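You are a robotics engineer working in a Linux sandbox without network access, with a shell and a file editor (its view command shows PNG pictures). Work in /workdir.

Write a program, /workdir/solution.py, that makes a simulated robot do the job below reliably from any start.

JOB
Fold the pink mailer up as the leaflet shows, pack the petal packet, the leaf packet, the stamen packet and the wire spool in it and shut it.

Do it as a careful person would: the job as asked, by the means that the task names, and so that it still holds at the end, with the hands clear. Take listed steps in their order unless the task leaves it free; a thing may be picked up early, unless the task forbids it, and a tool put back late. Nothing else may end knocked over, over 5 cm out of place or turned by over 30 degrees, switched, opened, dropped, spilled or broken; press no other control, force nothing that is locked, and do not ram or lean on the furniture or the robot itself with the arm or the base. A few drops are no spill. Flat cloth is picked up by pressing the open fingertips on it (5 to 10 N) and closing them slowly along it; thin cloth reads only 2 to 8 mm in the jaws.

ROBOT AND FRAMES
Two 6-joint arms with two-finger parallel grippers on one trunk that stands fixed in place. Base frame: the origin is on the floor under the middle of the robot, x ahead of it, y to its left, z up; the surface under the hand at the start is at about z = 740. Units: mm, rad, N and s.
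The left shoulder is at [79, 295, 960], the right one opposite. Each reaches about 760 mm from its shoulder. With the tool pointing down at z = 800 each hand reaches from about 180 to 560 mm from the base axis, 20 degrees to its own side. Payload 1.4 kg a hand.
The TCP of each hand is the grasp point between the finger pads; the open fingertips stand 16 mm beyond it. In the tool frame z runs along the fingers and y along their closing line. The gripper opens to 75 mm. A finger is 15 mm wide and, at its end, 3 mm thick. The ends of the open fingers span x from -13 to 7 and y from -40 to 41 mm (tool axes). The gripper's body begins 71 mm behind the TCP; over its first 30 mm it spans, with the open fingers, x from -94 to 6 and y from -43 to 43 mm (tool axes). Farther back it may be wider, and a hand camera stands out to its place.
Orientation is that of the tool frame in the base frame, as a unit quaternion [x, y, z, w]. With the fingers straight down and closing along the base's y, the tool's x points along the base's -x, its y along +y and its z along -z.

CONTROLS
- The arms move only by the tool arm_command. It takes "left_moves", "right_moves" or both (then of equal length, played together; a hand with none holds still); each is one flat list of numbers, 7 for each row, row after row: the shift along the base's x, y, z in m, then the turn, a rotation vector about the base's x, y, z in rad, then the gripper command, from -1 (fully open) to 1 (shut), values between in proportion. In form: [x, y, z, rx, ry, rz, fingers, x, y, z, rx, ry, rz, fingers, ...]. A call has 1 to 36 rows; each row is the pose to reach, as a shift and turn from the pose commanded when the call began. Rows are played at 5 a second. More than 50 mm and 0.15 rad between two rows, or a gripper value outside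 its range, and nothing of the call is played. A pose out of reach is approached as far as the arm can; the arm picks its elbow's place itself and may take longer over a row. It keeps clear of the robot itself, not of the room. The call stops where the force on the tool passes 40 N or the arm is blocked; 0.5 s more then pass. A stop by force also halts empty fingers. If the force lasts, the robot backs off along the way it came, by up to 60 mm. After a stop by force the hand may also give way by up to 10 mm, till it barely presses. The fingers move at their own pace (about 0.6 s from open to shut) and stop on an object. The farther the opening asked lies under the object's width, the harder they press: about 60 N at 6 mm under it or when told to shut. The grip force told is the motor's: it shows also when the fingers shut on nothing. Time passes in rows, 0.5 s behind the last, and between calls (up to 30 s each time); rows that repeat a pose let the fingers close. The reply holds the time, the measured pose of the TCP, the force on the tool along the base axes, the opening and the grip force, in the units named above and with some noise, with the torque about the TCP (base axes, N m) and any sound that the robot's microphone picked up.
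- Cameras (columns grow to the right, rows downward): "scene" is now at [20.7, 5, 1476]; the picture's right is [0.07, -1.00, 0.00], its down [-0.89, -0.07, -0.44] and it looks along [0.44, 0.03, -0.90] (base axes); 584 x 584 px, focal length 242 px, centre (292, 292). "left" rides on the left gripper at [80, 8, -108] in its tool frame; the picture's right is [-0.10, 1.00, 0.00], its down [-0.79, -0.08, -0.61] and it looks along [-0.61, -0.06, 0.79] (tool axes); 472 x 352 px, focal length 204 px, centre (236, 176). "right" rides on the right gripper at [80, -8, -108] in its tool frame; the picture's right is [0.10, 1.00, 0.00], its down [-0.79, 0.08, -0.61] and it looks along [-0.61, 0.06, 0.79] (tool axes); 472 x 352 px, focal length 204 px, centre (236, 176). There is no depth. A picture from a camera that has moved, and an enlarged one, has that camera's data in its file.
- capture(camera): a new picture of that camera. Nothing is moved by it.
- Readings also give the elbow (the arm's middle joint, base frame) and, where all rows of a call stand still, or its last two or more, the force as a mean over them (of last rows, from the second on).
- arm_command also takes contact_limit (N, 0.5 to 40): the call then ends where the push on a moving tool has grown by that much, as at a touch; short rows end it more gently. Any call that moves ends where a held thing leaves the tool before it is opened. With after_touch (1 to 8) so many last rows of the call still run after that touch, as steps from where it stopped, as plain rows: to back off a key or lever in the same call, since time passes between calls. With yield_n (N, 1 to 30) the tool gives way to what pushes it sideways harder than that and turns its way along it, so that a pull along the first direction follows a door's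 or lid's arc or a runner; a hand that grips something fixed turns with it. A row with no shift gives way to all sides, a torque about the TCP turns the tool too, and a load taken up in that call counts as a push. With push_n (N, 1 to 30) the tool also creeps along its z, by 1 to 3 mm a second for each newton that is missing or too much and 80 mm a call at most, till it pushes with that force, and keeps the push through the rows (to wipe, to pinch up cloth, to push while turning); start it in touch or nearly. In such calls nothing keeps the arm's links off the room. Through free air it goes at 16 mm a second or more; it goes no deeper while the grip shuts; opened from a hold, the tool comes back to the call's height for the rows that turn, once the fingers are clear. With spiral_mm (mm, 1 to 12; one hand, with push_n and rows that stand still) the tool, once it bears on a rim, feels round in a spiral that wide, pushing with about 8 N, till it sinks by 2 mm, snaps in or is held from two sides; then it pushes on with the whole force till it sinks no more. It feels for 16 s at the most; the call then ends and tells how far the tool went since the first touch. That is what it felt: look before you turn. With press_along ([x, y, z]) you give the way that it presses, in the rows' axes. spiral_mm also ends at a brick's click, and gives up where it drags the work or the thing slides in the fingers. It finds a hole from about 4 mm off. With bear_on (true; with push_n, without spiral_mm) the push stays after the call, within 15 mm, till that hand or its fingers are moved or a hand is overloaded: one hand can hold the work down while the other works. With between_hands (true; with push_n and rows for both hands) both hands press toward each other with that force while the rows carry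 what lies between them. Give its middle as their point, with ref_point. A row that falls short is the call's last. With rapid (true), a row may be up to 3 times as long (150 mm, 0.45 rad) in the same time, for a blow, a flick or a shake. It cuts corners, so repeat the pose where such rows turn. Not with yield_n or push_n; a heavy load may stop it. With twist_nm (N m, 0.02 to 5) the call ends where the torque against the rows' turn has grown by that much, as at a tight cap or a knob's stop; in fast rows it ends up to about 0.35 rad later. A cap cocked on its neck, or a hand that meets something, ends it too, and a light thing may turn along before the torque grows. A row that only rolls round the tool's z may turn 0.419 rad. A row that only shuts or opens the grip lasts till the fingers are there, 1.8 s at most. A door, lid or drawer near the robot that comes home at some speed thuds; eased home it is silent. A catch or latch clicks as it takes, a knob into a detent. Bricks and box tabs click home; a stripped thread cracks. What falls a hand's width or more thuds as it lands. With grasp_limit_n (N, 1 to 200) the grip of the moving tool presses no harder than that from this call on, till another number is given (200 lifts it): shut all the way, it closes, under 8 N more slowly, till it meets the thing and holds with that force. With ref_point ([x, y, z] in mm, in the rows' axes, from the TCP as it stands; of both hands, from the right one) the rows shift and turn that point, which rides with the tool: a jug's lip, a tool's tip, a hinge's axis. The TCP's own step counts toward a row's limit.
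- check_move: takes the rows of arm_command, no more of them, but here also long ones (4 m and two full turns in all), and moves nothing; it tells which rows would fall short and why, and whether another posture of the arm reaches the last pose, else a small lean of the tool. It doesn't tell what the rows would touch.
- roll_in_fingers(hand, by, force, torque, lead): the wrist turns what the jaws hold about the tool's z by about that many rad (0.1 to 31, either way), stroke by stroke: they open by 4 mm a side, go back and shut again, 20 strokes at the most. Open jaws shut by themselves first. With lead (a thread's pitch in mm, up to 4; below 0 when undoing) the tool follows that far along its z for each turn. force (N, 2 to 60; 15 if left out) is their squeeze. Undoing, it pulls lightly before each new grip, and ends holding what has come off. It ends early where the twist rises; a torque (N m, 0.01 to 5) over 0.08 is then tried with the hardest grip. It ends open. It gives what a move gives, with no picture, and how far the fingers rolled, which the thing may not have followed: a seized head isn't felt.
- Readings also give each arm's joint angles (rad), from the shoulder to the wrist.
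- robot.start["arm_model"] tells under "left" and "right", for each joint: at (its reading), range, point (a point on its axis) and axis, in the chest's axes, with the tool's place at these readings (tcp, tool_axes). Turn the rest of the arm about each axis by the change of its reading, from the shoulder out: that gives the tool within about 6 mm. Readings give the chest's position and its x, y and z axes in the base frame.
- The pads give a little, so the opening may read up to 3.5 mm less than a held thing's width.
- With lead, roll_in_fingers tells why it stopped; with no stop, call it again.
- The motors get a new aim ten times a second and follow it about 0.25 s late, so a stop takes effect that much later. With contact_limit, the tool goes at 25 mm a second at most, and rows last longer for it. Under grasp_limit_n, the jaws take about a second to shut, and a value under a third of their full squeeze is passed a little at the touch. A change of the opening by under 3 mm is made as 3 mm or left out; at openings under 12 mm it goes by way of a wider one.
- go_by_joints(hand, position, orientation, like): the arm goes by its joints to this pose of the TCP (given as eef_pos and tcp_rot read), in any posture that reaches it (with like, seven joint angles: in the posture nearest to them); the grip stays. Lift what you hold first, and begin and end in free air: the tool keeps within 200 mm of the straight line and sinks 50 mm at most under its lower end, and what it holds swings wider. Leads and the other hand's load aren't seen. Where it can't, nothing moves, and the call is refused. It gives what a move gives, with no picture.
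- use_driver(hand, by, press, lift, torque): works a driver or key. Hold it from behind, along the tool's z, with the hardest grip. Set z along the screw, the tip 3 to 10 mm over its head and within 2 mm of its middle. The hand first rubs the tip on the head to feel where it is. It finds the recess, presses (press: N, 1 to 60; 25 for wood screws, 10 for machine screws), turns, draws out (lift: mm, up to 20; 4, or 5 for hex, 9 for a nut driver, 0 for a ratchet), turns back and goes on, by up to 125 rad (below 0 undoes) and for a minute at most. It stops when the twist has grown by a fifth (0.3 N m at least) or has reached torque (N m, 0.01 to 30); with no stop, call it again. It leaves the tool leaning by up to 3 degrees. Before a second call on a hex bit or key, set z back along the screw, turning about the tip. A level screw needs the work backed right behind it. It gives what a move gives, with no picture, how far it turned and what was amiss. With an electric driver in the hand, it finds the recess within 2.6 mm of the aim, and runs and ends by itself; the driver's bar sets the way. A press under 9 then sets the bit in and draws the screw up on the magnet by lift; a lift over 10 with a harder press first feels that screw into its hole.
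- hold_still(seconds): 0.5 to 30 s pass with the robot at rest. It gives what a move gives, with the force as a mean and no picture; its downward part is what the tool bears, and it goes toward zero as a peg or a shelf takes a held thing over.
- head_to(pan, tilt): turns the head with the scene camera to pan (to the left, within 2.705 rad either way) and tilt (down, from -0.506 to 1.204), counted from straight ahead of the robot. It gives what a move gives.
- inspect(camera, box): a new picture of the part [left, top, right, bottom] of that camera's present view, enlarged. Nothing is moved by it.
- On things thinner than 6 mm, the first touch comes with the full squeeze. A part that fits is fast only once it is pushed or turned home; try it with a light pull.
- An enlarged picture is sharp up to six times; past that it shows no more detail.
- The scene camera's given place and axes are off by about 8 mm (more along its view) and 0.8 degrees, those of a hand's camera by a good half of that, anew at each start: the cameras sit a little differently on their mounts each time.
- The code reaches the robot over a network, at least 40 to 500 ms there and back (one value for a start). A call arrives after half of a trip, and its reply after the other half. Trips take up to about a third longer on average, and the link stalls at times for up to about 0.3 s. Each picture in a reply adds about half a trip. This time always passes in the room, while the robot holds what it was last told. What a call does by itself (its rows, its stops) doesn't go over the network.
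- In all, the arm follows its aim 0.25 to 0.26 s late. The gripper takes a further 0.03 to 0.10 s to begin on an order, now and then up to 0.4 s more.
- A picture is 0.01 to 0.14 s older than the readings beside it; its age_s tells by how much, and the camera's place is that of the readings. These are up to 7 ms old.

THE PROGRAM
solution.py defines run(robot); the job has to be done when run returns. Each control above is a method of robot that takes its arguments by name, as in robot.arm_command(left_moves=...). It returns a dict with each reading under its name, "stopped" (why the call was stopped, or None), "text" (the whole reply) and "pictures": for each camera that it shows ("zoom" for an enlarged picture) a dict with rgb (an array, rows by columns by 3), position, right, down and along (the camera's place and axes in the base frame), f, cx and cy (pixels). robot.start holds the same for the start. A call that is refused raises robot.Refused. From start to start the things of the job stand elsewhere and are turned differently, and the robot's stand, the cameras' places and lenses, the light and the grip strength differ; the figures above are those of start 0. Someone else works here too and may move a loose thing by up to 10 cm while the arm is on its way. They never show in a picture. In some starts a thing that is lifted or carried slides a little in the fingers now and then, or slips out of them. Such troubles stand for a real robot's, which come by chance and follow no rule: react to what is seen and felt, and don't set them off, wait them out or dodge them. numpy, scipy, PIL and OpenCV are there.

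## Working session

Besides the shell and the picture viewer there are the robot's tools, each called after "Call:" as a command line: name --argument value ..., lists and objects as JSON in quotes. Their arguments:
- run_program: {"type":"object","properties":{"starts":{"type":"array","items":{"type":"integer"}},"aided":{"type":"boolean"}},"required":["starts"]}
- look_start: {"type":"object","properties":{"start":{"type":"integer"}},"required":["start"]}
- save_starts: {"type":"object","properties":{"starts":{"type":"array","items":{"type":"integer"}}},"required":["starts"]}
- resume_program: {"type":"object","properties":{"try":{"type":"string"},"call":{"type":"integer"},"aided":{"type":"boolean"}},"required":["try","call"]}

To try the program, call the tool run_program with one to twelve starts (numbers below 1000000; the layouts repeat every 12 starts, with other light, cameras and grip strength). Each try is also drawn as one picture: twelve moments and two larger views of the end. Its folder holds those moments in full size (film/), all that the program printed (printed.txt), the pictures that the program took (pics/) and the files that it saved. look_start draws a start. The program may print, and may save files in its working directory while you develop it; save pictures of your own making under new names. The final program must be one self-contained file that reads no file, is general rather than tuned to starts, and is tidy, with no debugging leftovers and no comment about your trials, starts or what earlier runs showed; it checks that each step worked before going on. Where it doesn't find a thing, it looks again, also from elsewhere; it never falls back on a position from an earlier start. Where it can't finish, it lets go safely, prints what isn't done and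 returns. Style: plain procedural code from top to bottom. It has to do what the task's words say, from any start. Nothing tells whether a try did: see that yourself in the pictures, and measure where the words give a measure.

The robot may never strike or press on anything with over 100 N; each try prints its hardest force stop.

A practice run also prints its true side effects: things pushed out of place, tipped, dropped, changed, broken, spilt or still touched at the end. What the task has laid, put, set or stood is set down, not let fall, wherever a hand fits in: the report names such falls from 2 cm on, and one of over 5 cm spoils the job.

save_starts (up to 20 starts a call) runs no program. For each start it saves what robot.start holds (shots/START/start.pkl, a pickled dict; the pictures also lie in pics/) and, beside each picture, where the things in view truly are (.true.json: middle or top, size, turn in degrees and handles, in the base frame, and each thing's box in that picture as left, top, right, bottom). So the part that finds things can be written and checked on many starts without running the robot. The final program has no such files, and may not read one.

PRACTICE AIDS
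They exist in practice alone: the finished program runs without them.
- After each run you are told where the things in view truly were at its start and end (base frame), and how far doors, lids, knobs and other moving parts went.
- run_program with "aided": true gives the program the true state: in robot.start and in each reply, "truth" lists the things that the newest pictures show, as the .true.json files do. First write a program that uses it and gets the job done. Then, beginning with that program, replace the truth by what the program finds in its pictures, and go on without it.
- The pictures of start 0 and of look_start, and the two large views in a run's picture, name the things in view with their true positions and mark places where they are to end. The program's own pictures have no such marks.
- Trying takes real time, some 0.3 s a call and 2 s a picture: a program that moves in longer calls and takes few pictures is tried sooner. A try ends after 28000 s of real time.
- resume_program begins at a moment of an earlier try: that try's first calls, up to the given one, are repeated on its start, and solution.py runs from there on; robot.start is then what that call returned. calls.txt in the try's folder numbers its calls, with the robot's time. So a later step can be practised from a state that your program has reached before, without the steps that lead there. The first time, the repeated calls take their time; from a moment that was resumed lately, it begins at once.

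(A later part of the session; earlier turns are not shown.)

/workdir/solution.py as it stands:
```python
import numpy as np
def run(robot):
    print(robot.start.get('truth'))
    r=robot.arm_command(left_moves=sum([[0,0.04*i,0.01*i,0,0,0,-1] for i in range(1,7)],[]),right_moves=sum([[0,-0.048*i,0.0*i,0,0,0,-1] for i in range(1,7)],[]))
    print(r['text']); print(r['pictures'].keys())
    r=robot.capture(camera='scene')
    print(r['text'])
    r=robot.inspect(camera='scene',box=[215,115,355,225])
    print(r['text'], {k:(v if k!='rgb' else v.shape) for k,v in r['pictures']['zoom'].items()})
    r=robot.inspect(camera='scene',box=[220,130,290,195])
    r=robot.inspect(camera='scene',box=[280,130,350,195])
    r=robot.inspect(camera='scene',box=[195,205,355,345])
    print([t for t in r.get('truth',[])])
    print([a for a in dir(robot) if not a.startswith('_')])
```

```bash
cd /workdir; ls -R runs/002_start0; cat runs/002_start0/calls.txt; cut -c1-400 runs/002_start0/printed.txt | head -60; cat runs/002_start0/pics/*zoom*.json | cut -c1-300
```

```text
runs/002_start0:
calls.txt
film
film.png
pics
printed.txt
solution.py

runs/002_start0/film:
00_0s.png
01_0s.png
02_0s.png
03_3s.png
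04_3s.png
05_3s.png
06_3s.png
07_3s.png
08_3s.png
09_5s.png
10_5s.png
11_5s.png

runs/002_start0/pics:
000_left.json
000_left.png
000_right.json
000_right.png
000_scene.json
000_scene.png
002_scene.json
002_scene.png
003_zoom.json
003_zoom.png
004_zoom.json
004_zoom.png
005_zoom.json
005_zoom.png
006_zoom.json
006_zoom.png
1 2.1 s arm_command
2 2.5 s capture
3 3.1 s inspect
4 3.6 s inspect
5 4.2 s inspect
6 4.7 s inspect
[{'name': 'pink mailer', 'centre': [365.0, 81.0, 741.0], 'size': [196.0, 113.0, 3.0], 'yaw': -89.0, 'tilt': 0, 'foot_top_z': [740.0, 743.0]}, {'name': 'petal packet', 'centre': [385.0, 404.0, 749.0], 'size': [64.0, 46.0, 18.0], 'yaw': -99.0, 'tilt': 0, 'foot_top_z': [740.0, 758.0]}, {'name': 'pink mailer inside', 'top': [369.0, 81.0, 743.0], 'size': [152.0, 86.0], 'yaw': -89.0}, {'name': 'leaf pac
time_s: 2.1
left_eef_pos: [324.2, 465.1, 1010.1]
left_tcp_rot: [-0.004, 1.0, 0.012, 0.006]
left_wrist_force: [-3.7, -2.7, -3.6]
left_ft_torque: [0.07, 0.0, 0.03]
left_opening: 75.0
left_finger_force: 0.0
left_joint angles: [-0.485, 0.29, 0.0, 1.37, 1.461, 1.587, -0.476]
left_elbow: [144.0, 344.0, 1213.2]
right_eef_pos: [250.9, -375.4, 992.3]
right_tcp_rot: [0.003, 1.0, 0.001, -0.006]
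right_wrist_force: [-2.6, 1.3, -2.2]
right_ft_torque: [-0.02, -0.01, -0.03]
right_opening: 75.0
right_finger_force: 0.1
right_joint angles: [-0.311, -0.086, 0.0, 1.861, 1.377, 1.574, -0.304]
right_elbow: [57.8, -299.0, 1222.9]
left joints allow a turn about the tool's z of: [1.571, -2.618]
right joints allow a turn about the tool's z of: [2.618, -1.745]
chest position: [0.1, -0.1, 960.0]
chest axes: [[1.0, 0.0, 0.0], [0.0, 1.0, 0.0], [0.0, 0.0, 1.0]]
head pan, tilt: [0.073, 1.112]
dict_keys([])
taken
4.17 times; it has an f, cx and cy of its own {'position': array([  20.7,    5. , 1476. ]), 'right': array([ 0.0737, -0.9973,  0.    ]), 'down': array([-0.8943, -0.0661, -0.4425]), 'along': array([ 0.4413,  0.0326, -0.8968]), 'f': 1009.2, 'cx': 321.2, 'cy': 800.9, 'age_s': 0.122, 'rgb': (584, 584, 3)}
[{'name': 'pink mailer', 'centre': [365.0, 81.0, 741.0], 'size': [196.0, 113.0, 3.0], 'yaw': -89.0, 'tilt': 0, 'foot_top_z': [740.0, 743.0]}, {'name': 'petal packet', 'centre': [385.0, 404.0, 749.0], 'size': [64.0, 46.0, 18.0], 'yaw': -99.0, 'tilt': 0, 'foot_top_z': [740.0, 758.0]}, {'name': 'pink mailer inside', 'top': [369.0, 81.0, 743.0], 'size': [152.0, 86.0], 'yaw': -89.0}, {'name': 'leaf pac
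['Refused', 'start']
{"position": [20.7, 5.0, 1476.0], "right": [0.0737, -0.9973, 0.0], "down": [-0.8943, -0.0661, -0.4425], "along": [0.4413, 0.0326, -0.8968], "f": 1009.2, "cx": 321.2, "cy": 800.9, "age_s": 0.122}{"position": [20.7, 5.0, 1476.0], "right": [0.0737, -0.9973, 0.0], "down": [-0.8943, -0.0661, -0.4425], "a
```

```bash
cd /workdir; python3 -c "
from PIL import Image
ims=[Image.open(f'runs/002_start0/pics/00{i}_zoom.png') for i in (3,4,5,6)]
W=Image.new('RGB',(1500,1500))
for i,m in enumerate(ims): W.paste(m.resize((750,750),Image.LANCZOS),((i%2)*750,(i//2)*750))
W.save('v.png')"
```

```text
(no output)
```

View /workdir/v.png

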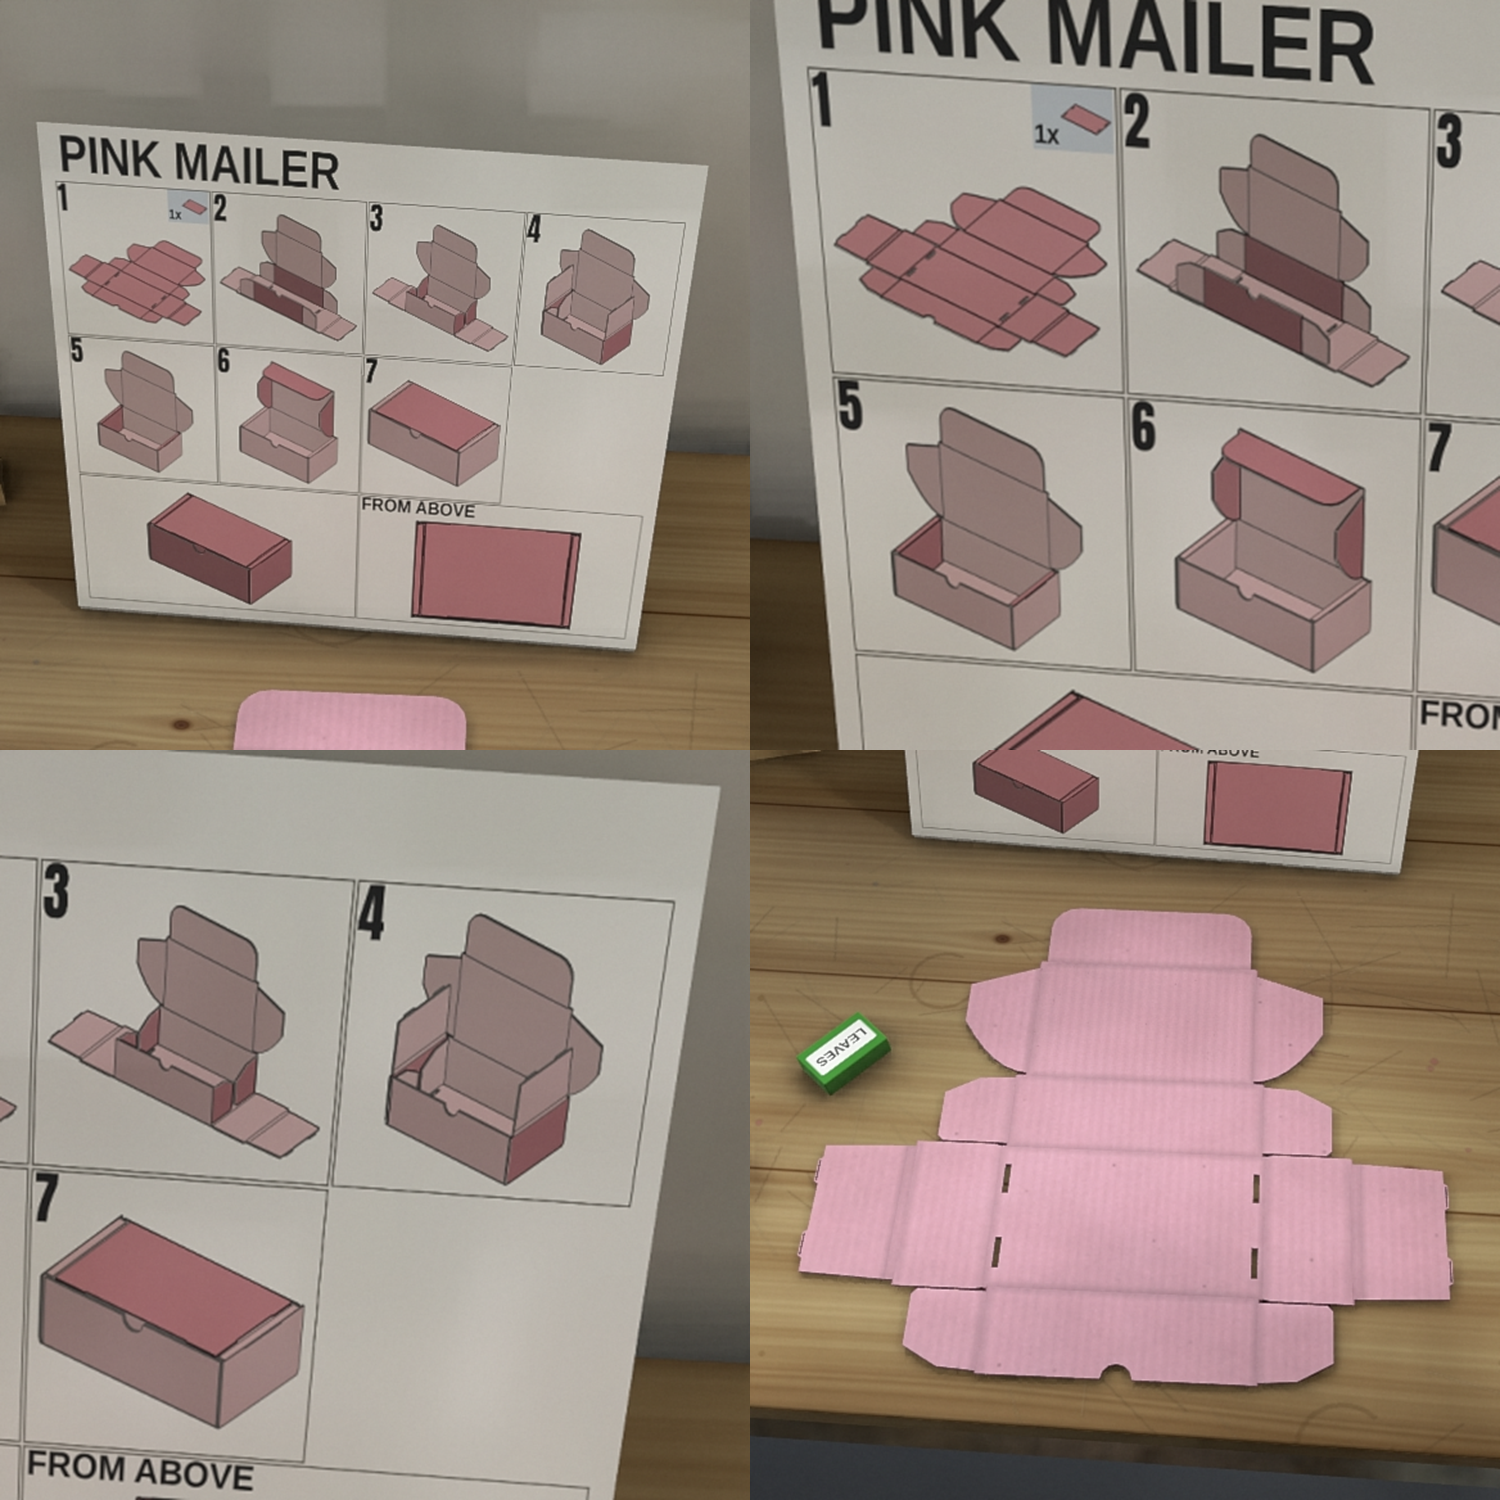

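View /workdir/runs/002_start0/film.png

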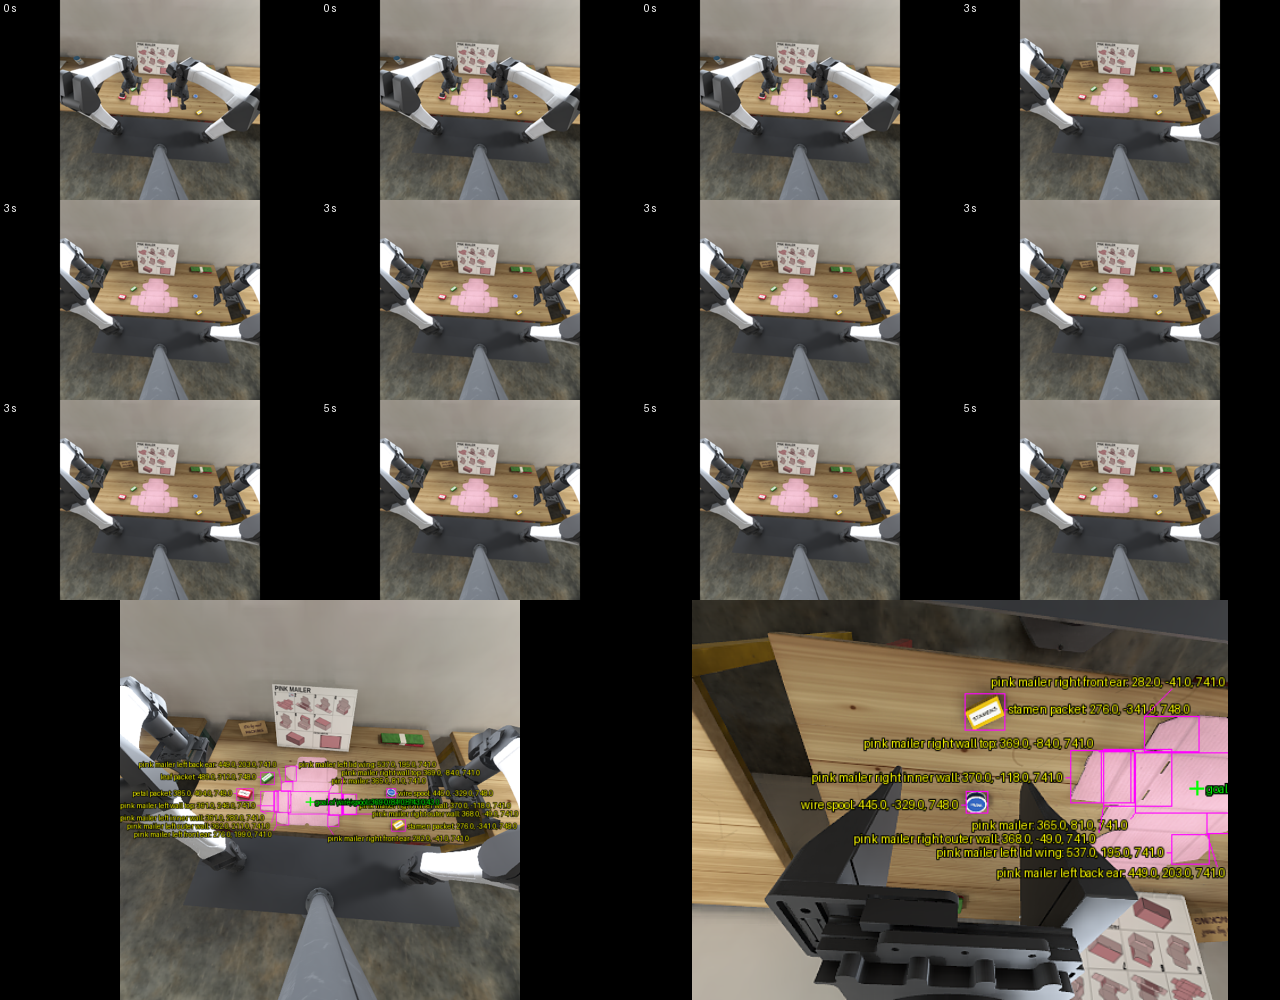

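```bash
cd /workdir; python3 -c "
from PIL import Image
print(Image.open('runs/002_start0/film/11_5s.png').size, Image.open('runs/002_start0/film.png').size)
import pickle
for s in range(12):
    d=pickle.load(open(f'shots/{s}/start.pkl','rb'))
    p=d['pictures']
    print(s,d['left_eef_pos'],d['right_eef_pos'],d['head pan, tilt'],d['chest position'],[ (round(p[c]['f']),p[c]['rgb'].shape[:2]) for c in p], p['scene']['position'])
"
```

```text
(640, 400) (1280, 1000)
0 [325.0, 225.2, 949.5] [256.2, -86.7, 993.9] [0.073, 1.112] [0.1, -0.1, 960.0] [(242, (584, 584)), (204, (352, 472)), (204, (352, 472))] [  20.7    5.  1476. ]
1 [297.2, 153.4, 990.9] [373.5, -189.4, 951.1] [-0.087, 1.134] [0.0, 0.0, 959.9] [(249, (584, 584)), (204, (352, 472)), (204, (352, 472))] [  18.9   -5.7 1474.5]
2 [264.5, 57.3, 953.7] [309.4, -244.3, 988.2] [-0.188, 1.094] [0.1, -0.1, 959.9] [(291, (584, 584)), (204, (352, 472)), (204, (352, 472))] [  21.2  -12.8 1477.2]
3 [303.7, 136.9, 986.6] [321.4, -84.1, 951.1] [0.141, 1.079] [-0.2, -0.0, 960.0] [(270, (584, 584)), (204, (352, 472)), (204, (352, 472))] [  22.7    9.8 1478.2]
4 [317.7, 95.9, 950.6] [348.8, -183.1, 949.8] [-0.103, 0.998] [0.0, -0.1, 960.2] [(225, (584, 584)), (204, (352, 472)), (204, (352, 472))] [  29.    -7.7 1484. ]
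5 [335.2, 203.5, 950.7] [309.2, -119.6, 1002.8] [0.063, 1.063] [0.1, -0.1, 960.1] [(261, (584, 584)), (204, (352, 472)), (204, (352, 472))] [  24.7    4.4 1479.4]
6 [314.5, 104.9, 950.7] [359.5, -156.9, 950.7] [-0.11, 1.07] [0.1, 0.1, 959.9] [(292, (584, 584)), (204, (352, 472)), (204, (352, 472))] [  23.8   -7.7 1478.9]
7 [318.9, 102.3, 976.2] [286.5, -565.0, 954.2] [-0.293, 0.955] [0.1, -0.1, 959.9] [(223, (584, 584)), (204, (352, 472)), (204, (352, 472))] [  29.2  -22.7 1487.5]
8 [263.1, 73.4, 992.2] [319.6, -230.1, 950.7] [-0.279, 1.101] [0.1, 0.0, 960.1] [(279, (584, 584)), (204, (352, 472)), (204, (352, 472))] [  19.1  -18.7 1476.7]
9 [316.2, 100.2, 982.1] [298.5, -146.7, 996.7] [-0.119, 1.115] [0.0, -0.0, 959.9] [(281, (584, 584)), (204, (352, 472)), (204, (352, 472))] [  20.2   -7.9 1475.8]
10 [323.8, 227.7, 950.0] [269.6, -32.0, 949.8] [0.175, 1.117] [-0.1, -0.0, 959.8] [(247, (584, 584)), (204, (352, 472)), (204, (352, 472))] [  19.5   11.5 1475.7]
11 [318.7, 100.5, 951.3] [288.3, -166.1, 979.0] [-0.075, 0.969] [-0.1, 0.2, 959.9] [(253, (584, 584)), (204, (352, 472)), (204, (352, 472))] [  31.3   -5.8 1486.4]
```

```bash
mkdir -p /workdir/dev; cd /workdir/dev; cat > lib0.py <<'E'
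import numpy as np, cv2
from scipy.spatial.transform import Rotation as Rot
np.set_printoptions(precision=1, suppress=True, linewidth=200)
TABLE=740.0
TIP=np.array([0,0,16.0])
S={}
def V(*a): return np.array(a,float)
def unit(v): v=np.asarray(v,float); return v/np.linalg.norm(v)
def rot(axis,deg): return Rot.from_rotvec(unit(axis)*np.radians(deg)).as_matrix()
def down(az=0):
    return rot([0,0,1],az)@np.diag([-1.,1,-1])
def frame(z,y):
    z=unit(z); y=np.asarray(y,float); y=unit(y-z*(y@z)); return np.column_stack([np.cross(y,z),y,z])
def read(h,r=None):
    r=r or S['last']
    R=Rot.from_quat(r[h+'_tcp_rot']).as_matrix()
    return np.array(r[h+'_eef_pos'])+R@TIP,R
def init(robot):
    S['robot']=robot; S['last']=robot.start
    S['cmd']={h:read(h)+(robot.start[h+'_opening'],) for h in('left','right')}
def expand(cur,way,speed):
    out=[]; p0,R0,g0=cur
    for w in way:
        p,R,g=[w[i] if i<len(w) and w[i] is not None else (p0,R0,g0)[i] for i in range(3)]
        p=np.asarray(p,float)
        rv=Rot.from_matrix(R@R0.T).as_rotvec()
        n=w[3] if len(w)>3 else int(max(1,np.ceil(np.linalg.norm(p-p0)/speed),np.ceil(np.linalg.norm(rv)/0.13)))
        for k in range(1,n+1):
            out.append((p0+(p-p0)*k/n,Rot.from_rotvec(rv*k/n).as_matrix()@R0,g))
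        p0,R0,g0=p,R,g
    return out
def move(left=None,right=None,speed=40,**kw):
    rows={h:expand(S['cmd'][h],w,speed) for h,w in(('left',left),('right',right)) if w}
    n=max(len(v) for v in rows.values())
    for h in rows: rows[h]+= [rows[h][-1]]*(n-len(rows[h]))
    for i in range(0,n,36):
        args={}
        for h in rows:
            p0,R0,_=S['cmd'][h]; flat=[]
            for p,R,g in rows[h][i:i+36]:
                flat+=list(((p-R@TIP)-(p0-R0@TIP))/1000)+list(Rot.from_matrix(R@R0.T).as_rotvec())+[float(np.clip(1-2*g/75,-1,1))]
            args[h+'_moves']=[float(x) for x in flat]
        r=S['robot'].arm_command(**args,**kw); S['last']=r
        for h in rows: S['cmd'][h]=rows[h][i:i+36][-1]
        if r['stopped']:
            print('STOP',r['stopped'])
            for h in rows: S['cmd'][h]=read(h)+(S['cmd'][h][2],)
            break
    return r
def st(tag='',hands=('left','right')):
    r=S['last']
    for h in hands:
        p,R=read(h); pc,Rc,g=S['cmd'][h]
        print(tag,h[0],'tip',p,'err',p-pc,'rot',np.degrees(Rot.from_matrix(R@Rc.T).as_rotvec()),'F',np.array(r[h+'_wrist_force']),'op',r[h+'_opening'])
def proj(c,P):
    d=np.asarray(P,float)-c['position']; z=d@c['along']
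    return np.stack([c['cx']+c['f']*(d@c['right'])/z,c['cy']+c['f']*(d@c['down'])/z],-1)
def zoom(P,mm):
    c=S['robot'].start['pictures'].get('scene') or S['scene']
    u,v=proj(c,P); s=mm*c['f']/np.linalg.norm(np.asarray(P)-c['position'])/2
    r=S['robot'].inspect(camera='scene',box=[int(u-s),int(v-s),int(u+s),int(v+s)])
    return r
def angles(r):
    print('   ',{t['name'].replace('pink mailer ',''):t['now'] for t in r.get('truth',[]) if 'now' in t and abs(t['now'])>0.5},[(t['centre'],t['yaw'],t['tilt']) for t in r.get('truth',[]) if t['name']=='pink mailer'])
E
cat > e1.py <<'E'
def run(robot):
    init(robot)
    # side views of the gripper
    move(left=[(V(330,60,1000),frame([0,-1,0],[0,0,1]),75)],right=[(V(300,-350,950),None,0)])
    st(); zoom([330,140,1000],260)
    move(left=[(V(330,60,1000),frame([0,-1,0],[1,0,0]),75)])
    st(); zoom([330,140,1000],260)
    move(left=[(V(330,60,1000),None,0,5)])
    st(); zoom([330,140,1000],260); zoom([330,80,1000],90)
    robot.capture(camera='left')
    move(left=[(V(330,330,900),down(0),0)],right=[(V(365,50,800),down(30),0)])
    st()
    for z in (770,760,755,750,745,740,735,730,725,720):
        r=move(right=[(V(365,50,z),)]); st(z,['right'])
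    print(r['text'])
    zoom([365,50,740],150)
    robot.capture(camera='right')
    r=move(right=[(V(365,50,780),)]); st('',['right'])
    r=move(right=[(V(365,50,720),)],contact_limit=5); st('',['right'])
    print(r['text'])
    r=move(right=[(None,None,None,2)]); st('',['right'])
E
cat > mk.sh <<'E'
#!/bin/bash
cd /workdir/dev; cat "$@" > ../solution.py
E
chmod +x mk.sh; ./mk.sh lib0.py e1.py
cat > mont.py <<'E'
import sys,glob,os
from PIL import Image,ImageDraw
# mont.py RUN cols size [ids or pattern...]
run=sys.argv[1]
d=sorted(glob.glob('/workdir/runs/*'))[-1] if run=='last' else glob.glob(f'/workdir/runs/{run}*')[0]
cols=int(sys.argv[2]); sz=int(sys.argv[3])
fs=[f for f in sorted(glob.glob(d+'/pics/*.png')) if not os.path.basename(f).startswith('000')]
a=sys.argv[4:]
if a:
    if ':' in a[0]:
        i,j=a[0].split(':'); fs=fs[int(i) if i else None:int(j) if j else None]
    else: fs=[f for f in fs if any((x.isdigit() and int(os.path.basename(f).split('_')[0])==int(x)) or (not x.isdigit() and x in f) for x in a)]
rows=(len(fs)+cols-1)//cols
W=Image.new('RGB',(cols*sz,rows*sz))
for i,f in enumerate(fs):
    m=Image.open(f).convert('RGB'); k=sz/max(m.size); m=m.resize((int(m.size[0]*k),int(m.size[1]*k)),Image.LANCZOS)
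    ImageDraw.Draw(m).text((3,3),os.path.basename(f)[:-4],fill=(255,255,0))
    W.paste(m,((i%cols)*sz,(i//cols)*sz))
W.save('/workdir/v.png'); print(d,len(fs))
E
```

```text
(no output)
```

Call:
run_program --starts '[0]' --aided true

```text
start 0: the program ran to its end; ended at 35 s after 24 calls; force stops 0; side effects: none; picture: runs/003_start0/film.png
truly, at the start (base frame, mm): pink mailer middle [365.0, 81.0, 741.0], turned -89.0 degrees; petal packet middle [385.0, 404.0, 749.0], turned -99.0 degrees; pink mailer inside top [369.0, 81.0, 743.0], turned -89.0 degrees; leaf packet middle [489.0, 312.0, 748.0], turned 140.0 degrees; stamen packet middle [276.0, -341.0, 748.0], turned 123.0 degrees; wire spool middle [445.0, -329.0, 748.0], turned -89.0 degrees; pink mailer left outer wall middle [362.0, 211.0, 741.0], turned to -0.0 degrees (shut 90.0, open 0.0); pink mailer left wall top middle [361.0, 246.0, 741.0], turned to 0.0 degrees (shut 90.0, open 0.0); pink mailer left front ear middle [276.0, 199.0, 741.0], turned to -0.0 degrees (shut 90.0, open 0.0); pink mailer left inner wall middle [361.0, 280.0, 741.0], turned to 0.0 degrees (shut 90.0, open 0.0); pink mailer left back ear middle [449.0, 203.0, 741.0], turned to 0.0 degrees (shut 90.0, open 0.0); pink mailer right front ear middle [282.0, -41.0, 741.0], turned to -0.0 degrees (shut 90.0, open 0.0); pink mailer front wall middle [278.0, 79.0, 741.0], turned to 0.0 degrees (shut 90.0, open 0.0); pink mailer right wall top middle [369.0, -84.0, 741.0], turned to 0.0 degrees (shut 90.0, open 0.0); pink mailer right outer wall middle [368.0, -49.0, 741.0], turned to -0.0 degrees (shut 90.0, open 0.0); pink mailer right inner wall middle [370.0, -118.0, 741.0], turned to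 0.0 degrees (shut 90.0, open 0.0)
truly, at the end (base frame, mm): pink mailer middle [365.0, 81.0, 741.0], turned -89.0 degrees; petal packet middle [385.0, 404.0, 749.0], turned -99.0 degrees; pink mailer inside top [369.0, 81.0, 743.0], turned -89.0 degrees; leaf packet middle [489.0, 312.0, 748.0], turned 140.0 degrees; stamen packet middle [276.0, -341.0, 748.0], turned 123.0 degrees; wire spool middle [445.0, -329.0, 748.0], turned -89.0 degrees; pink mailer front wall middle [278.0, 79.0, 742.0], turned to 0.0 degrees (shut 90.0, open 0.0); pink mailer back wall middle [453.0, 83.0, 742.0], turned to 0.0 degrees (shut 90.0, open 0.0); pink mailer right outer wall middle [368.0, -49.0, 742.0], turned to 0.0 degrees (shut 90.0, open 0.0); pink mailer right front ear middle [282.0, -41.0, 742.0], turned to 0.0 degrees (shut 90.0, open 0.0); pink mailer right back ear middle [455.0, -37.0, 742.0], turned to 0.0 degrees (shut 90.0, open 0.0); pink mailer right wall top middle [369.0, -84.0, 742.0], turned to -0.0 degrees (shut 90.0, open 0.0); pink mailer left outer wall middle [362.0, 211.0, 742.0], turned to 0.0 degrees (shut 90.0, open 0.0); pink mailer right inner wall middle [370.0, -118.0, 742.0], turned to -0.0 degrees (shut 90.0, open 0.0); pink mailer left front ear middle [276.0, 198.0, 742.0], turned to 0.0 degrees (shut 90.0, open 0.0); pink mailer left back ear middle [449.0, 203.0, 742.0], turned to 0.0 degrees (shut 90.0, open 0.0)
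truly, parts that move: pink mailer left outer wall turns from 90 (shut) to 0 (open) degrees: -0 at the start, -0 to -0 on the way, 0 at the end; pink mailer left wall top turns from 90 (shut) to 0 (open) degrees: 0 at the start, 0 to 0 on the way, 0 at the end; pink mailer left front ear turns from 90 (shut) to 0 (open) degrees: -0 at the start, -0 to -0 on the way, 0 at the end; pink mailer left inner wall turns from 90 (shut) to 0 (open) degrees: 0 at the start, 0 to 0 on the way, 0 at the end; pink mailer left back ear turns from 90 (shut) to 0 (open) degrees: 0 at the start, 0 to 0 on the way, 0 at the end; pink mailer right front ear turns from 90 (shut) to 0 (open) degrees: -0 at the start, -0 to -0 on the way, 0 at the end; pink mailer front wall turns from 90 (shut) to 0 (open) degrees: 0 at the start, 0 to 0 on the way, 0 at the end; pink mailer right wall top turns from 90 (shut) to 0 (open) degrees: 0 at the start, 0 to 0 on the way, -0 at the end
8 745.5] err [ 2.6  6.8 15.5] rot [ 1.6 -0.6  0.5] F [ 0.6 -0.3  3.5] op 0.0
725 r tip [368.   56.5 745.2] err [ 3.   6.5 20.2] rot [ 1.6 -0.6  0.5] F [-0.3  0.   5.5] op 0.0
720 r tip [367.4  56.6 744.7] err [ 2.4  6.6 24.7] rot [ 1.6 -0.6  0.5] F [-2.2 -2.4  7.5] op 0.0
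time_s: 29.4
left_eef_pos: [327.4, 330.4, 915.8]
left_tcp_rot: [0.007, 1.0, -0.004, 0.004]
left_wrist_force: [-3.3, -0.3, -0.1]
left_ft_torque: [-0.05, -0.04, -0.01]
left_opening: 0.0
left_finger_force: 45.9
left_joint angles: [-0.099, 0.178, 0.0, 1.887, 1.068, 1.562, -0.113]
left_elbow: [126.1, 306.9, 1219.9]
right_eef_pos: [367.2, 56.2, 760.7]
right_tcp_rot: [-0.263, 0.965, 0.012, 0.009]
right_wrist_force: [-2.2, -2.4, 7.5]
right_ft_torque: [-0.05, 0.01, 0.03]
right_opening: 0.0
right_finger_force: 45.6
right_joint angles: [0.827, 1.155, 0.0, 0.913, 1.044, 1.559, 0.295]
right_elbow: [236.9, -106.9, 1066.2]
right joints allow a turn about the tool's z of: [1.745, -2.443]
chest position: [0.0, -0.1, 960.0]
chest axes: [[1.0, 0.0, 0.0001], [0.0, 1.0, 0.0], [-0.0001, 0.0, 1.0]]
head pan, tilt: [0.073, 1.112]
 r tip [362.3  49.9 763.4] err [ -2.7  -0.1 -16.6] rot [-0.2  1.1  0.4] F [ 0.7  0.5 -1.1] op 0.0
STOP stopped in row 1 (right hand): the force on the tool changed by as much as was asked; the commanded pose now lies on the row's line, as far along as the tool got
 r tip [362.   50.6 759.9] err [0. 0. 0.] rot [0. 0. 0.] F [ 1.8  0.5 -1.5] op 0.0
time_s: 33.8
left_eef_pos: [327.8, 329.9, 916.1]
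left_tcp_rot: [0.008, 1.0, -0.004, 0.006]
left_wrist_force: [0.3, 0.0, 0.2]
left_ft_torque: [0.01, -0.02, 0.01]
left_opening: 0.0
left_finger_force: 46.2
left_joint angles: [-0.098, 0.178, 0.0, 1.887, 1.068, 1.562, -0.113]
left_elbow: [126.1, 306.9, 1219.9]
right_eef_pos: [362.3, 50.6, 775.9]
right_tcp_rot: [-0.263, 0.965, 0.002, -0.009]
right_wrist_force: [1.8, 0.5, -1.5]
right_ft_torque: [0.01, 0.05, 0.01]
right_opening: 0.0
right_finger_force: 45.0
right_joint angles: [0.827, 1.15, 0.0, 0.867, 1.134, 1.559, 0.295]
right_elbow: [237.1, -108.0, 1068.1]
right joints allow a turn about the tool's z of: [1.745, -2.443]
chest position: [0.1, -0.1, 960.0]
chest axes: [[1.0, 0.0, 0.0], [0.0, 1.0, 0.0], [0.0, 0.0, 1.0]]
head pan, tilt: [0.073, 1.112]
stopped in row 1 (right hand): the force on the tool changed by as much as was asked; the commanded pose now lies on the row's line, as far along as the tool got
 r tip [362.2  50.7 759.9] err [ 0.2  0.1 -0. ] rot [ 0.  -0.1 -0. ] F [ 0.2  0.7 -1.1] op 0.0
```

```bash
cd /workdir; python3 dev/mont.py last 4 400; cat $(ls -d runs/* | tail -1)/printed.txt | head -30
```

```text
/workdir/runs/003_start0 7
 l tip [331.6  60.5 992.7] err [ 1.6  0.5 -7.3] rot [0.2 3.3 1.5] F [-1.7 -0.8  0.2] op 75.0
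 r tip [ 292.7 -350.1  950. ] err [-7.3 -0.1  0. ] rot [-0.5  0.8 -0.5] F [-2.4  0.9 -1.1] op 0.0
 l tip [328.1  58.9 999. ] err [-1.9 -1.1 -1. ] rot [-0.1 -2.5  0.5] F [-2.6 -0.5 -0.2] op 75.0
 r tip [ 293.  -350.2  950.1] err [-7.  -0.2  0.1] rot [-0.5  0.8 -0.5] F [-2.8  0.3  0.2] op 0.0
 l tip [326.9  58.8 998.2] err [-3.1 -1.2 -1.8] rot [ 0.1 -0.1  0.2] F [-2.4  0.1 -0.5] op 0.0
 r tip [ 293.2 -350.2  950.2] err [-6.8 -0.2  0.2] rot [-0.5  0.8 -0.5] F [-1.6  0.4 -0.7] op 0.0
 l tip [328.6 327.2 898.6] err [-1.4 -2.8 -1.4] rot [-1.4 -1.  -1.6] F [-3.1 -1.2 -1.2] op 0.0
 r tip [365.7  52.4 803.9] err [0.7 2.4 3.9] rot [1.1 0.  0.5] F [-5.5 -5.3 -0.3] op 0.0
770 r tip [365.1  51.7 783.7] err [ 0.1  1.7 13.7] rot [0.8 0.1 0.5] F [-0.6 -0.1  0.8] op 0.0
760 r tip [364.9  52.3 773.2] err [-0.1  2.3 13.2] rot [ 1.1 -0.2  0.5] F [ 0.1 -0.6  0.6] op 0.0
755 r tip [366.9  54.1 769.8] err [ 1.9  4.1 14.8] rot [ 1.6 -0.6  0.5] F [ 0.5 -1.   1.3] op 0.0
750 r tip [365.7  54.2 763.4] err [ 0.7  4.2 13.4] rot [ 1.4 -0.3  0.5] F [-0.5  0.1  1.5] op 0.0
745 r tip [365.6  53.4 755.1] err [ 0.6  3.4 10.1] rot [ 1.1 -0.1  0.5] F [-0.9 -1.1  1.4] op 0.0
740 r tip [367.6  56.1 754.2] err [ 2.6  6.1 14.2] rot [ 1.6 -0.6  0.5] F [ 0.3 -0.7  2.7] op 0.0
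735 r tip [366.8  55.8 747.5] err [ 1.8  5.8 12.5] rot [ 1.6 -0.5  0.5] F [-1.7 -0.2  1.6] op 0.0
730 r tip [367.6  56.8 745.5] err [ 2.6  6.8 15.5] rot [ 1.6 -0.6  0.5] F [ 0.6 -0.3  3.5] op 0.0
725 r tip [368.   56.5 745.2] err [ 3.   6.5 20.2] rot [ 1.6 -0.6  0.5] F [-0.3  0.   5.5] op 0.0
720 r tip [367.4  56.6 744.7] err [ 2.4  6.6 24.7] rot [ 1.6 -0.6  0.5] F [-2.2 -2.4  7.5] op 0.0
time_s: 29.4
left_eef_pos: [327.4, 330.4, 915.8]
left_tcp_rot: [0.007, 1.0, -0.004, 0.004]
left_wrist_force: [-3.3, -0.3, -0.1]
left_ft_torque: [-0.05, -0.04, -0.01]
left_opening: 0.0
left_finger_force: 45.9
left_joint angles: [-0.099, 0.178, 0.0, 1.887, 1.068, 1.562, -0.113]
left_elbow: [126.1, 306.9, 1219.9]
right_eef_pos: [367.2, 56.2, 760.7]
right_tcp_rot: [-0.263, 0.965, 0.012, 0.009]
right_wrist_force: [-2.2, -2.4, 7.5]
```

View /workdir/v.png

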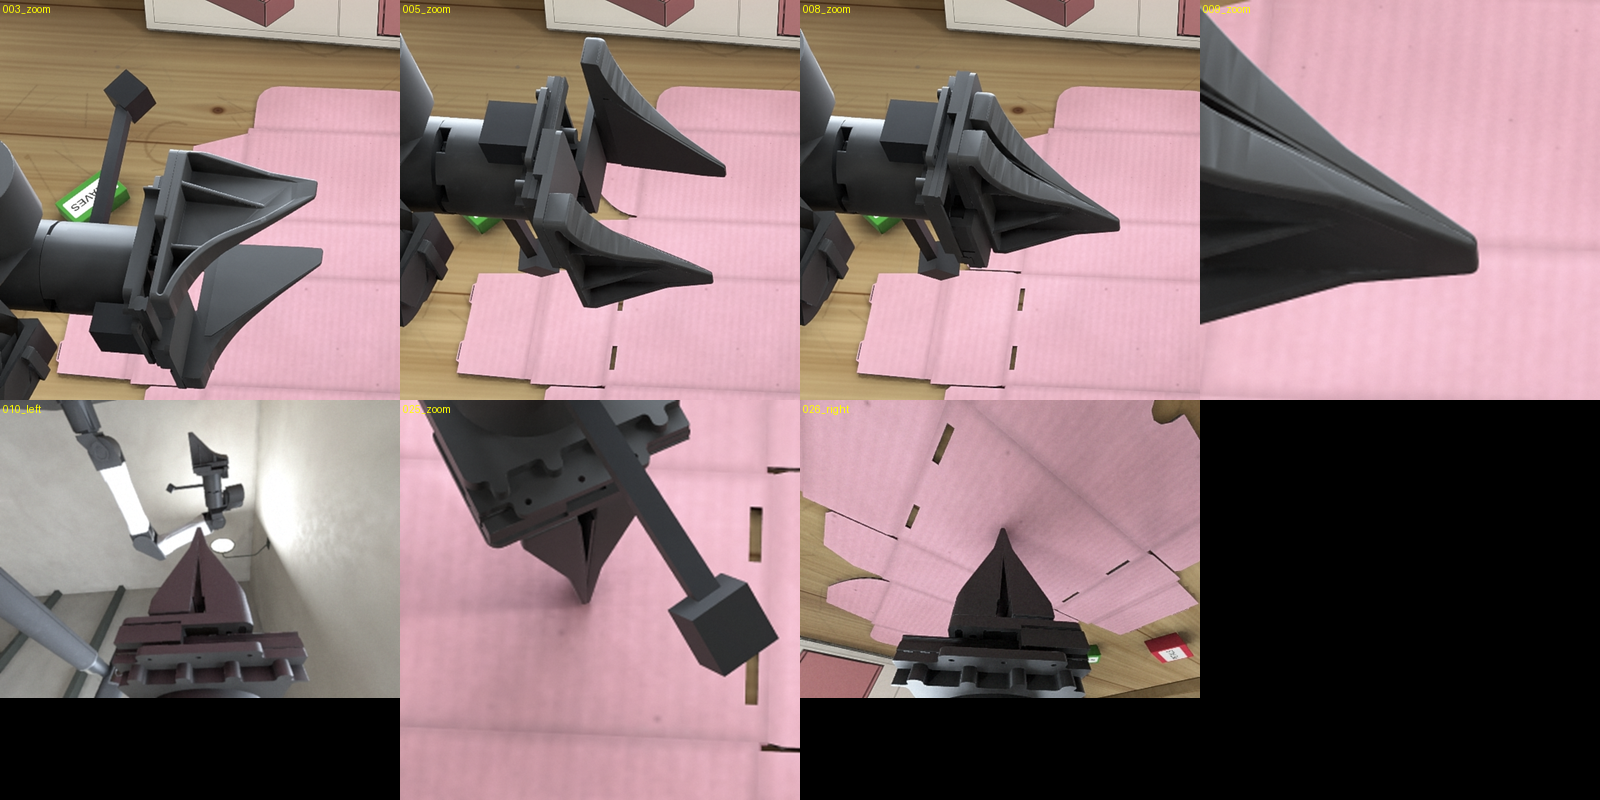

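```bash
cd /workdir/dev; cat > kin.py <<'E'
J6=[0,1,3,4,5,6]
def arm_model(start,h):
    m=start['arm_model'][h]
    return dict(at=np.array(m['at'])[J6],rng=np.array(m['range'])[J6],pt=np.array(m['point'])[J6]+[0,0,960.],
                ax=np.array([unit(m['axis'][j]) for j in J6]),tcp=np.array(m['tcp'])+[0,0,960.],R=Rot.from_matrix(np.array(m['tool_axes']).T).as_matrix())
def rodr(a,t):
    K=np.array([[0,-a[2],a[1]],[a[2],0,-a[0]],[-a[1],a[0],0]]); return np.eye(3)+np.sin(t)*K+(1-np.cos(t))*K@K
def fk(m,q,jac=False):
    R=np.eye(3); t=np.zeros(3); ax=[]; pt=[]
    for j in range(6):
        ax.append(R@m['ax'][j]); pt.append(R@m['pt'][j]+t)
        Rj=rodr(m['ax'][j],q[j]-m['at'][j])
        t=t+R@(m['pt'][j]-Rj@m['pt'][j]); R=R@Rj
    Rt=R@m['R']; p=R@m['tcp']+t+Rt@TIP
    if not jac: return p,Rt
    ax=np.array(ax); pt=np.array(pt)
    return p,Rt,np.vstack([np.cross(ax,p-pt).T,ax.T]),pt
def ik(m,p,R,q):
    q=np.array(q,float); W=np.array([1,1,1,200,200,200.])
    for _ in range(60):
        pp,RR,J,_=fk(m,q,True)
        e=np.r_[p-pp,Rot.from_matrix(R@RR.T).as_rotvec()]*W
        if np.linalg.norm(e)<0.02: break
        J=J*W[:,None]
        d=np.linalg.solve(J.T@J+25*np.eye(6),J.T@e)
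        q=np.clip(q+d*min(1,0.3/np.abs(d).max()),m['rng'][:,0],m['rng'][:,1])
    return q,np.linalg.norm(e)
E
cat > e2.py <<'E'
import pickle
def run(robot):
    init(robot); log=[]
    rng=np.random.default_rng(1)
    def rec(tag):
        r=S['last']; log.append(dict(tag=tag,cmd=dict(S['cmd']),r={k:v for k,v in r.items() if k not in('text','pictures','truth')}))
    c={'left':V(340,200,830),'right':V(340,-200,830)}
    move(left=[(c['left'],down(-20),0)],right=[(c['right'],down(20),0)]); rec('go')
    # slow lines
    for ax in range(6):
        for k in list(range(1,9))+list(range(7,-9,-1))+list(range(-7,1)):
            d=np.zeros(6); d[ax]=k*(6 if ax<3 else 1.5)
            Rd=Rot.from_rotvec(np.radians(d[3:])).as_matrix()
            move(left=[(c['left']+d[:3],Rd@down(-20))],right=[(c['right']+d[:3],Rd@down(20))]); rec('line%d'%ax)
    for i in range(50):
        w={}
        for h,s in(('left',-1),('right',1)):
            w[h]=[(c[h]+rng.uniform(-1,1,3)*[90,70,50],Rot.from_rotvec(rng.uniform(-1,1,3)*[.4,.3,.5]).as_matrix()@down(20*s))]
        move(**w,speed=[10,20,40][i%3]); rec('rand')
        if i%5==0: S['last']=robot.hold_still(seconds=3); rec('hold')
    pickle.dump((robot.start['arm_model'],log),open('log.pkl','wb'))
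E
./mk.sh lib0.py kin.py e2.py
```

```text
(no output)
```

Call:
run_program --starts '[0,1]'

```text
start 0: the program ran to its end; ended at 377 s after 253 calls; force stops 0; side effects: none; picture: runs/004_start0/film.png
truly, at the start (base frame, mm): pink mailer middle [365.0, 81.0, 741.0], turned -89.0 degrees; petal packet middle [385.0, 404.0, 749.0], turned -99.0 degrees; pink mailer inside top [369.0, 81.0, 743.0], turned -89.0 degrees; leaf packet middle [489.0, 312.0, 748.0], turned 140.0 degrees; stamen packet middle [276.0, -341.0, 748.0], turned 123.0 degrees; wire spool middle [445.0, -329.0, 748.0], turned -89.0 degrees; pink mailer left outer wall middle [362.0, 211.0, 741.0], turned to -0.0 degrees (shut 90.0, open 0.0); pink mailer left wall top middle [361.0, 246.0, 741.0], turned to 0.0 degrees (shut 90.0, open 0.0); pink mailer left front ear middle [276.0, 199.0, 741.0], turned to -0.0 degrees (shut 90.0, open 0.0); pink mailer left inner wall middle [361.0, 280.0, 741.0], turned to 0.0 degrees (shut 90.0, open 0.0); pink mailer left back ear middle [449.0, 203.0, 741.0], turned to 0.0 degrees (shut 90.0, open 0.0); pink mailer right front ear middle [282.0, -41.0, 741.0], turned to -0.0 degrees (shut 90.0, open 0.0); pink mailer front wall middle [278.0, 79.0, 741.0], turned to 0.0 degrees (shut 90.0, open 0.0); pink mailer right wall top middle [369.0, -84.0, 741.0], turned to 0.0 degrees (shut 90.0, open 0.0); pink mailer right outer wall middle [368.0, -49.0, 741.0], turned to -0.0 degrees (shut 90.0, open 0.0); pink mailer right inner wall middle [370.0, -118.0, 741.0], turned to 0.0 degrees (shut 90.0, open 0.0)
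truly, at the end (base frame, mm): pink mailer middle [365.0, 81.0, 741.0], turned -89.0 degrees; petal packet middle [385.0, 404.0, 749.0], turned -99.0 degrees; pink mailer inside top [369.0, 81.0, 743.0], turned -89.0 degrees; leaf packet middle [489.0, 312.0, 748.0], turned 140.0 degrees; stamen packet middle [276.0, -341.0, 748.0], turned 123.0 degrees; wire spool middle [445.0, -329.0, 748.0], turned -89.0 degrees; pink mailer right inner wall middle [370.0, -118.0, 741.0], turned to 0.0 degrees (shut 90.0, open 0.0); pink mailer left outer wall middle [362.0, 211.0, 741.0], turned to -0.0 degrees (shut 90.0, open 0.0); pink mailer left back ear middle [449.0, 203.0, 741.0], turned to 0.0 degrees (shut 90.0, open 0.0); pink mailer left wall top middle [361.0, 246.0, 741.0], turned to 0.0 degrees (shut 90.0, open 0.0); pink mailer right wall top middle [369.0, -84.0, 741.0], turned to 0.0 degrees (shut 90.0, open 0.0); pink mailer left inner wall middle [361.0, 280.0, 741.0], turned to 0.0 degrees (shut 90.0, open 0.0); pink mailer back wall middle [453.0, 83.0, 741.0], turned to -0.0 degrees (shut 90.0, open 0.0); pink mailer left front ear middle [276.0, 199.0, 741.0], turned to -0.0 degrees (shut 90.0, open 0.0); pink mailer left lid wing middle [537.0, 195.0, 741.0], turned to 0.0 degrees (shut 90.0, open 0.0); pink mailer right outer wall middle [368.0, -49.0, 741.0], turned to -0.0 degrees (shut 90.0, open 0.0)
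truly, parts that move: pink mailer left outer wall turns from 90 (shut) to 0 (open) degrees: -0 at the start, -0 to -0 on the way, -0 at the end; pink mailer left wall top turns from 90 (shut) to 0 (open) degrees: 0 at the start, 0 to 0 on the way, 0 at the end; pink mailer left front ear turns from 90 (shut) to 0 (open) degrees: -0 at the start, -0 to -0 on the way, -0 at the end; pink mailer left inner wall turns from 90 (shut) to 0 (open) degrees: 0 at the start, 0 to 0 on the way, 0 at the end; pink mailer left back ear turns from 90 (shut) to 0 (open) degrees: 0 at the start, 0 to 0 on the way, 0 at the end; pink mailer right front ear turns from 90 (shut) to 0 (open) degrees: -0 at the start, -0 to -0 on the way, -0 at the end; pink mailer front wall turns from 90 (shut) to 0 (open) degrees: 0 at the start, 0 to 0 on the way, 0 at the end; pink mailer right wall top turns from 90 (shut) to 0 (open) degrees: 0 at the start, 0 to 0 on the way, 0 at the end

start 1: the program ran to its end; ended at 300 s after 253 calls; force stops 0; side effects: none; picture: runs/004_start1/film.png
truly, at the start (base frame, mm): pink mailer middle [392.0, 17.0, 741.0], turned -173.0 degrees; petal packet middle [461.0, 209.0, 749.0], turned -44.0 degrees; pink mailer inside top [392.0, 13.0, 743.0], turned -173.0 degrees; leaf packet middle [343.0, 247.0, 748.0], turned 144.0 degrees; stamen packet middle [327.0, -395.0, 748.0], turned -92.0 degrees; wire spool middle [249.0, -177.0, 748.0], turned -5.0 degrees; pink mailer lid middle [412.0, -157.0, 741.0], turned to -0.0 degrees (shut 90.0, open 0.0); pink mailer tuck flap middle [422.0, -239.0, 741.0], turned to -0.0 degrees (shut 90.0, open 0.0); pink mailer right lid wing middle [303.0, -170.0, 741.0], turned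 to 0.0 degrees (shut 90.0, open 0.0); pink mailer back wall middle [402.0, -71.0, 741.0], turned to -0.0 degrees (shut 90.0, open 0.0); pink mailer right back ear middle [283.0, -83.0, 741.0], turned to 0.0 degrees (shut 90.0, open 0.0); pink mailer left lid wing middle [522.0, -144.0, 741.0], turned to 0.0 degrees (shut 90.0, open 0.0); pink mailer right front ear middle [263.0, 89.0, 741.0], turned to -0.0 degrees (shut 90.0, open 0.0); pink mailer front wall middle [382.0, 104.0, 741.0], turned to 0.0 degrees (shut 90.0, open 0.0); pink mailer left back ear middle [521.0, -55.0, 741.0], turned to 0.0 degrees (shut 90.0, open 0.0); pink mailer right outer wall middle [263.0, 2.0, 741.0], turned to -0.0 degrees (shut 90.0, open 0.0)
truly, at the end (base frame, mm): pink mailer middle [392.0, 17.0, 741.0], turned -173.0 degrees; petal packet middle [461.0, 209.0, 749.0], turned -44.0 degrees; pink mailer inside top [392.0, 13.0, 743.0], turned -173.0 degrees; leaf packet middle [343.0, 247.0, 748.0], turned 144.0 degrees; stamen packet middle [327.0, -395.0, 748.0], turned -92.0 degrees; wire spool middle [249.0, -177.0, 748.0], turned -5.0 degrees; pink mailer tuck flap middle [422.0, -239.0, 741.0], turned to -0.0 degrees (shut 90.0, open 0.0); pink mailer lid middle [412.0, -157.0, 741.0], turned to -0.0 degrees (shut 90.0, open 0.0); pink mailer right lid wing middle [303.0, -170.0, 741.0], turned to 0.0 degrees (shut 90.0, open 0.0); pink mailer front wall middle [382.0, 104.0, 741.0], turned to 0.0 degrees (shut 90.0, open 0.0); pink mailer left lid wing middle [522.0, -144.0, 741.0], turned to 0.0 degrees (shut 90.0, open 0.0); pink mailer back wall middle [402.0, -71.0, 741.0], turned to -0.0 degrees (shut 90.0, open 0.0); pink mailer left front ear middle [501.0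, 117.0, 741.0], turned to -0.0 degrees (shut 90.0, open 0.0); pink mailer right back ear middle [283.0, -83.0, 741.0], turned to 0.0 degrees (shut 90.0, open 0.0); pink mailer right front ear middle [263.0, 89.0, 741.0], turned to -0.0 degrees (shut 90.0, open 0.0); pink mailer left back ear middle [521.0, -55.0, 741.0], turned to 0.0 degrees (shut 90.0, open 0.0)
truly, parts that move: pink mailer lid turns from 90 (shut) to 0 (open) degrees: -0 at the start, -0 to -0 on the way, -0 at the end; pink mailer tuck flap turns from 90 (shut) to 0 (open) degrees: -0 at the start, -0 to -0 on the way, -0 at the end; pink mailer right lid wing turns from 90 (shut) to 0 (open) degrees: 0 at the start, 0 to 0 on the way, 0 at the end; pink mailer back wall turns from 90 (shut) to 0 (open) degrees: -0 at the start, -0 to -0 on the way, -0 at the end; pink mailer right back ear turns from 90 (shut) to 0 (open) degrees: 0 at the start, 0 to 0 on the way, 0 at the end; pink mailer left lid wing turns from 90 (shut) to 0 (open) degrees: 0 at the start, 0 to 0 on the way, 0 at the end; pink mailer right front ear turns from 90 (shut) to 0 (open) degrees: -0 at the start, -0 to -0 on the way, -0 at the end; pink mailer front wall turns from 90 (shut) to 0 (open) degrees: 0 at the start, 0 to 0 on the way, 0 at the end
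```

```bash
cd /workdir; ls runs/*; 
```

```text
runs/002_start0:
calls.txt
film
film.png
pics
printed.txt
solution.py

runs/003_start0:
calls.txt
film
film.png
pics
printed.txt
solution.py

runs/004_start0:
calls.txt
film
film.png
log.pkl
pics
printed.txt
solution.py

runs/004_start1:
calls.txt
film
film.png
log.pkl
pics
printed.txt
solution.py
```

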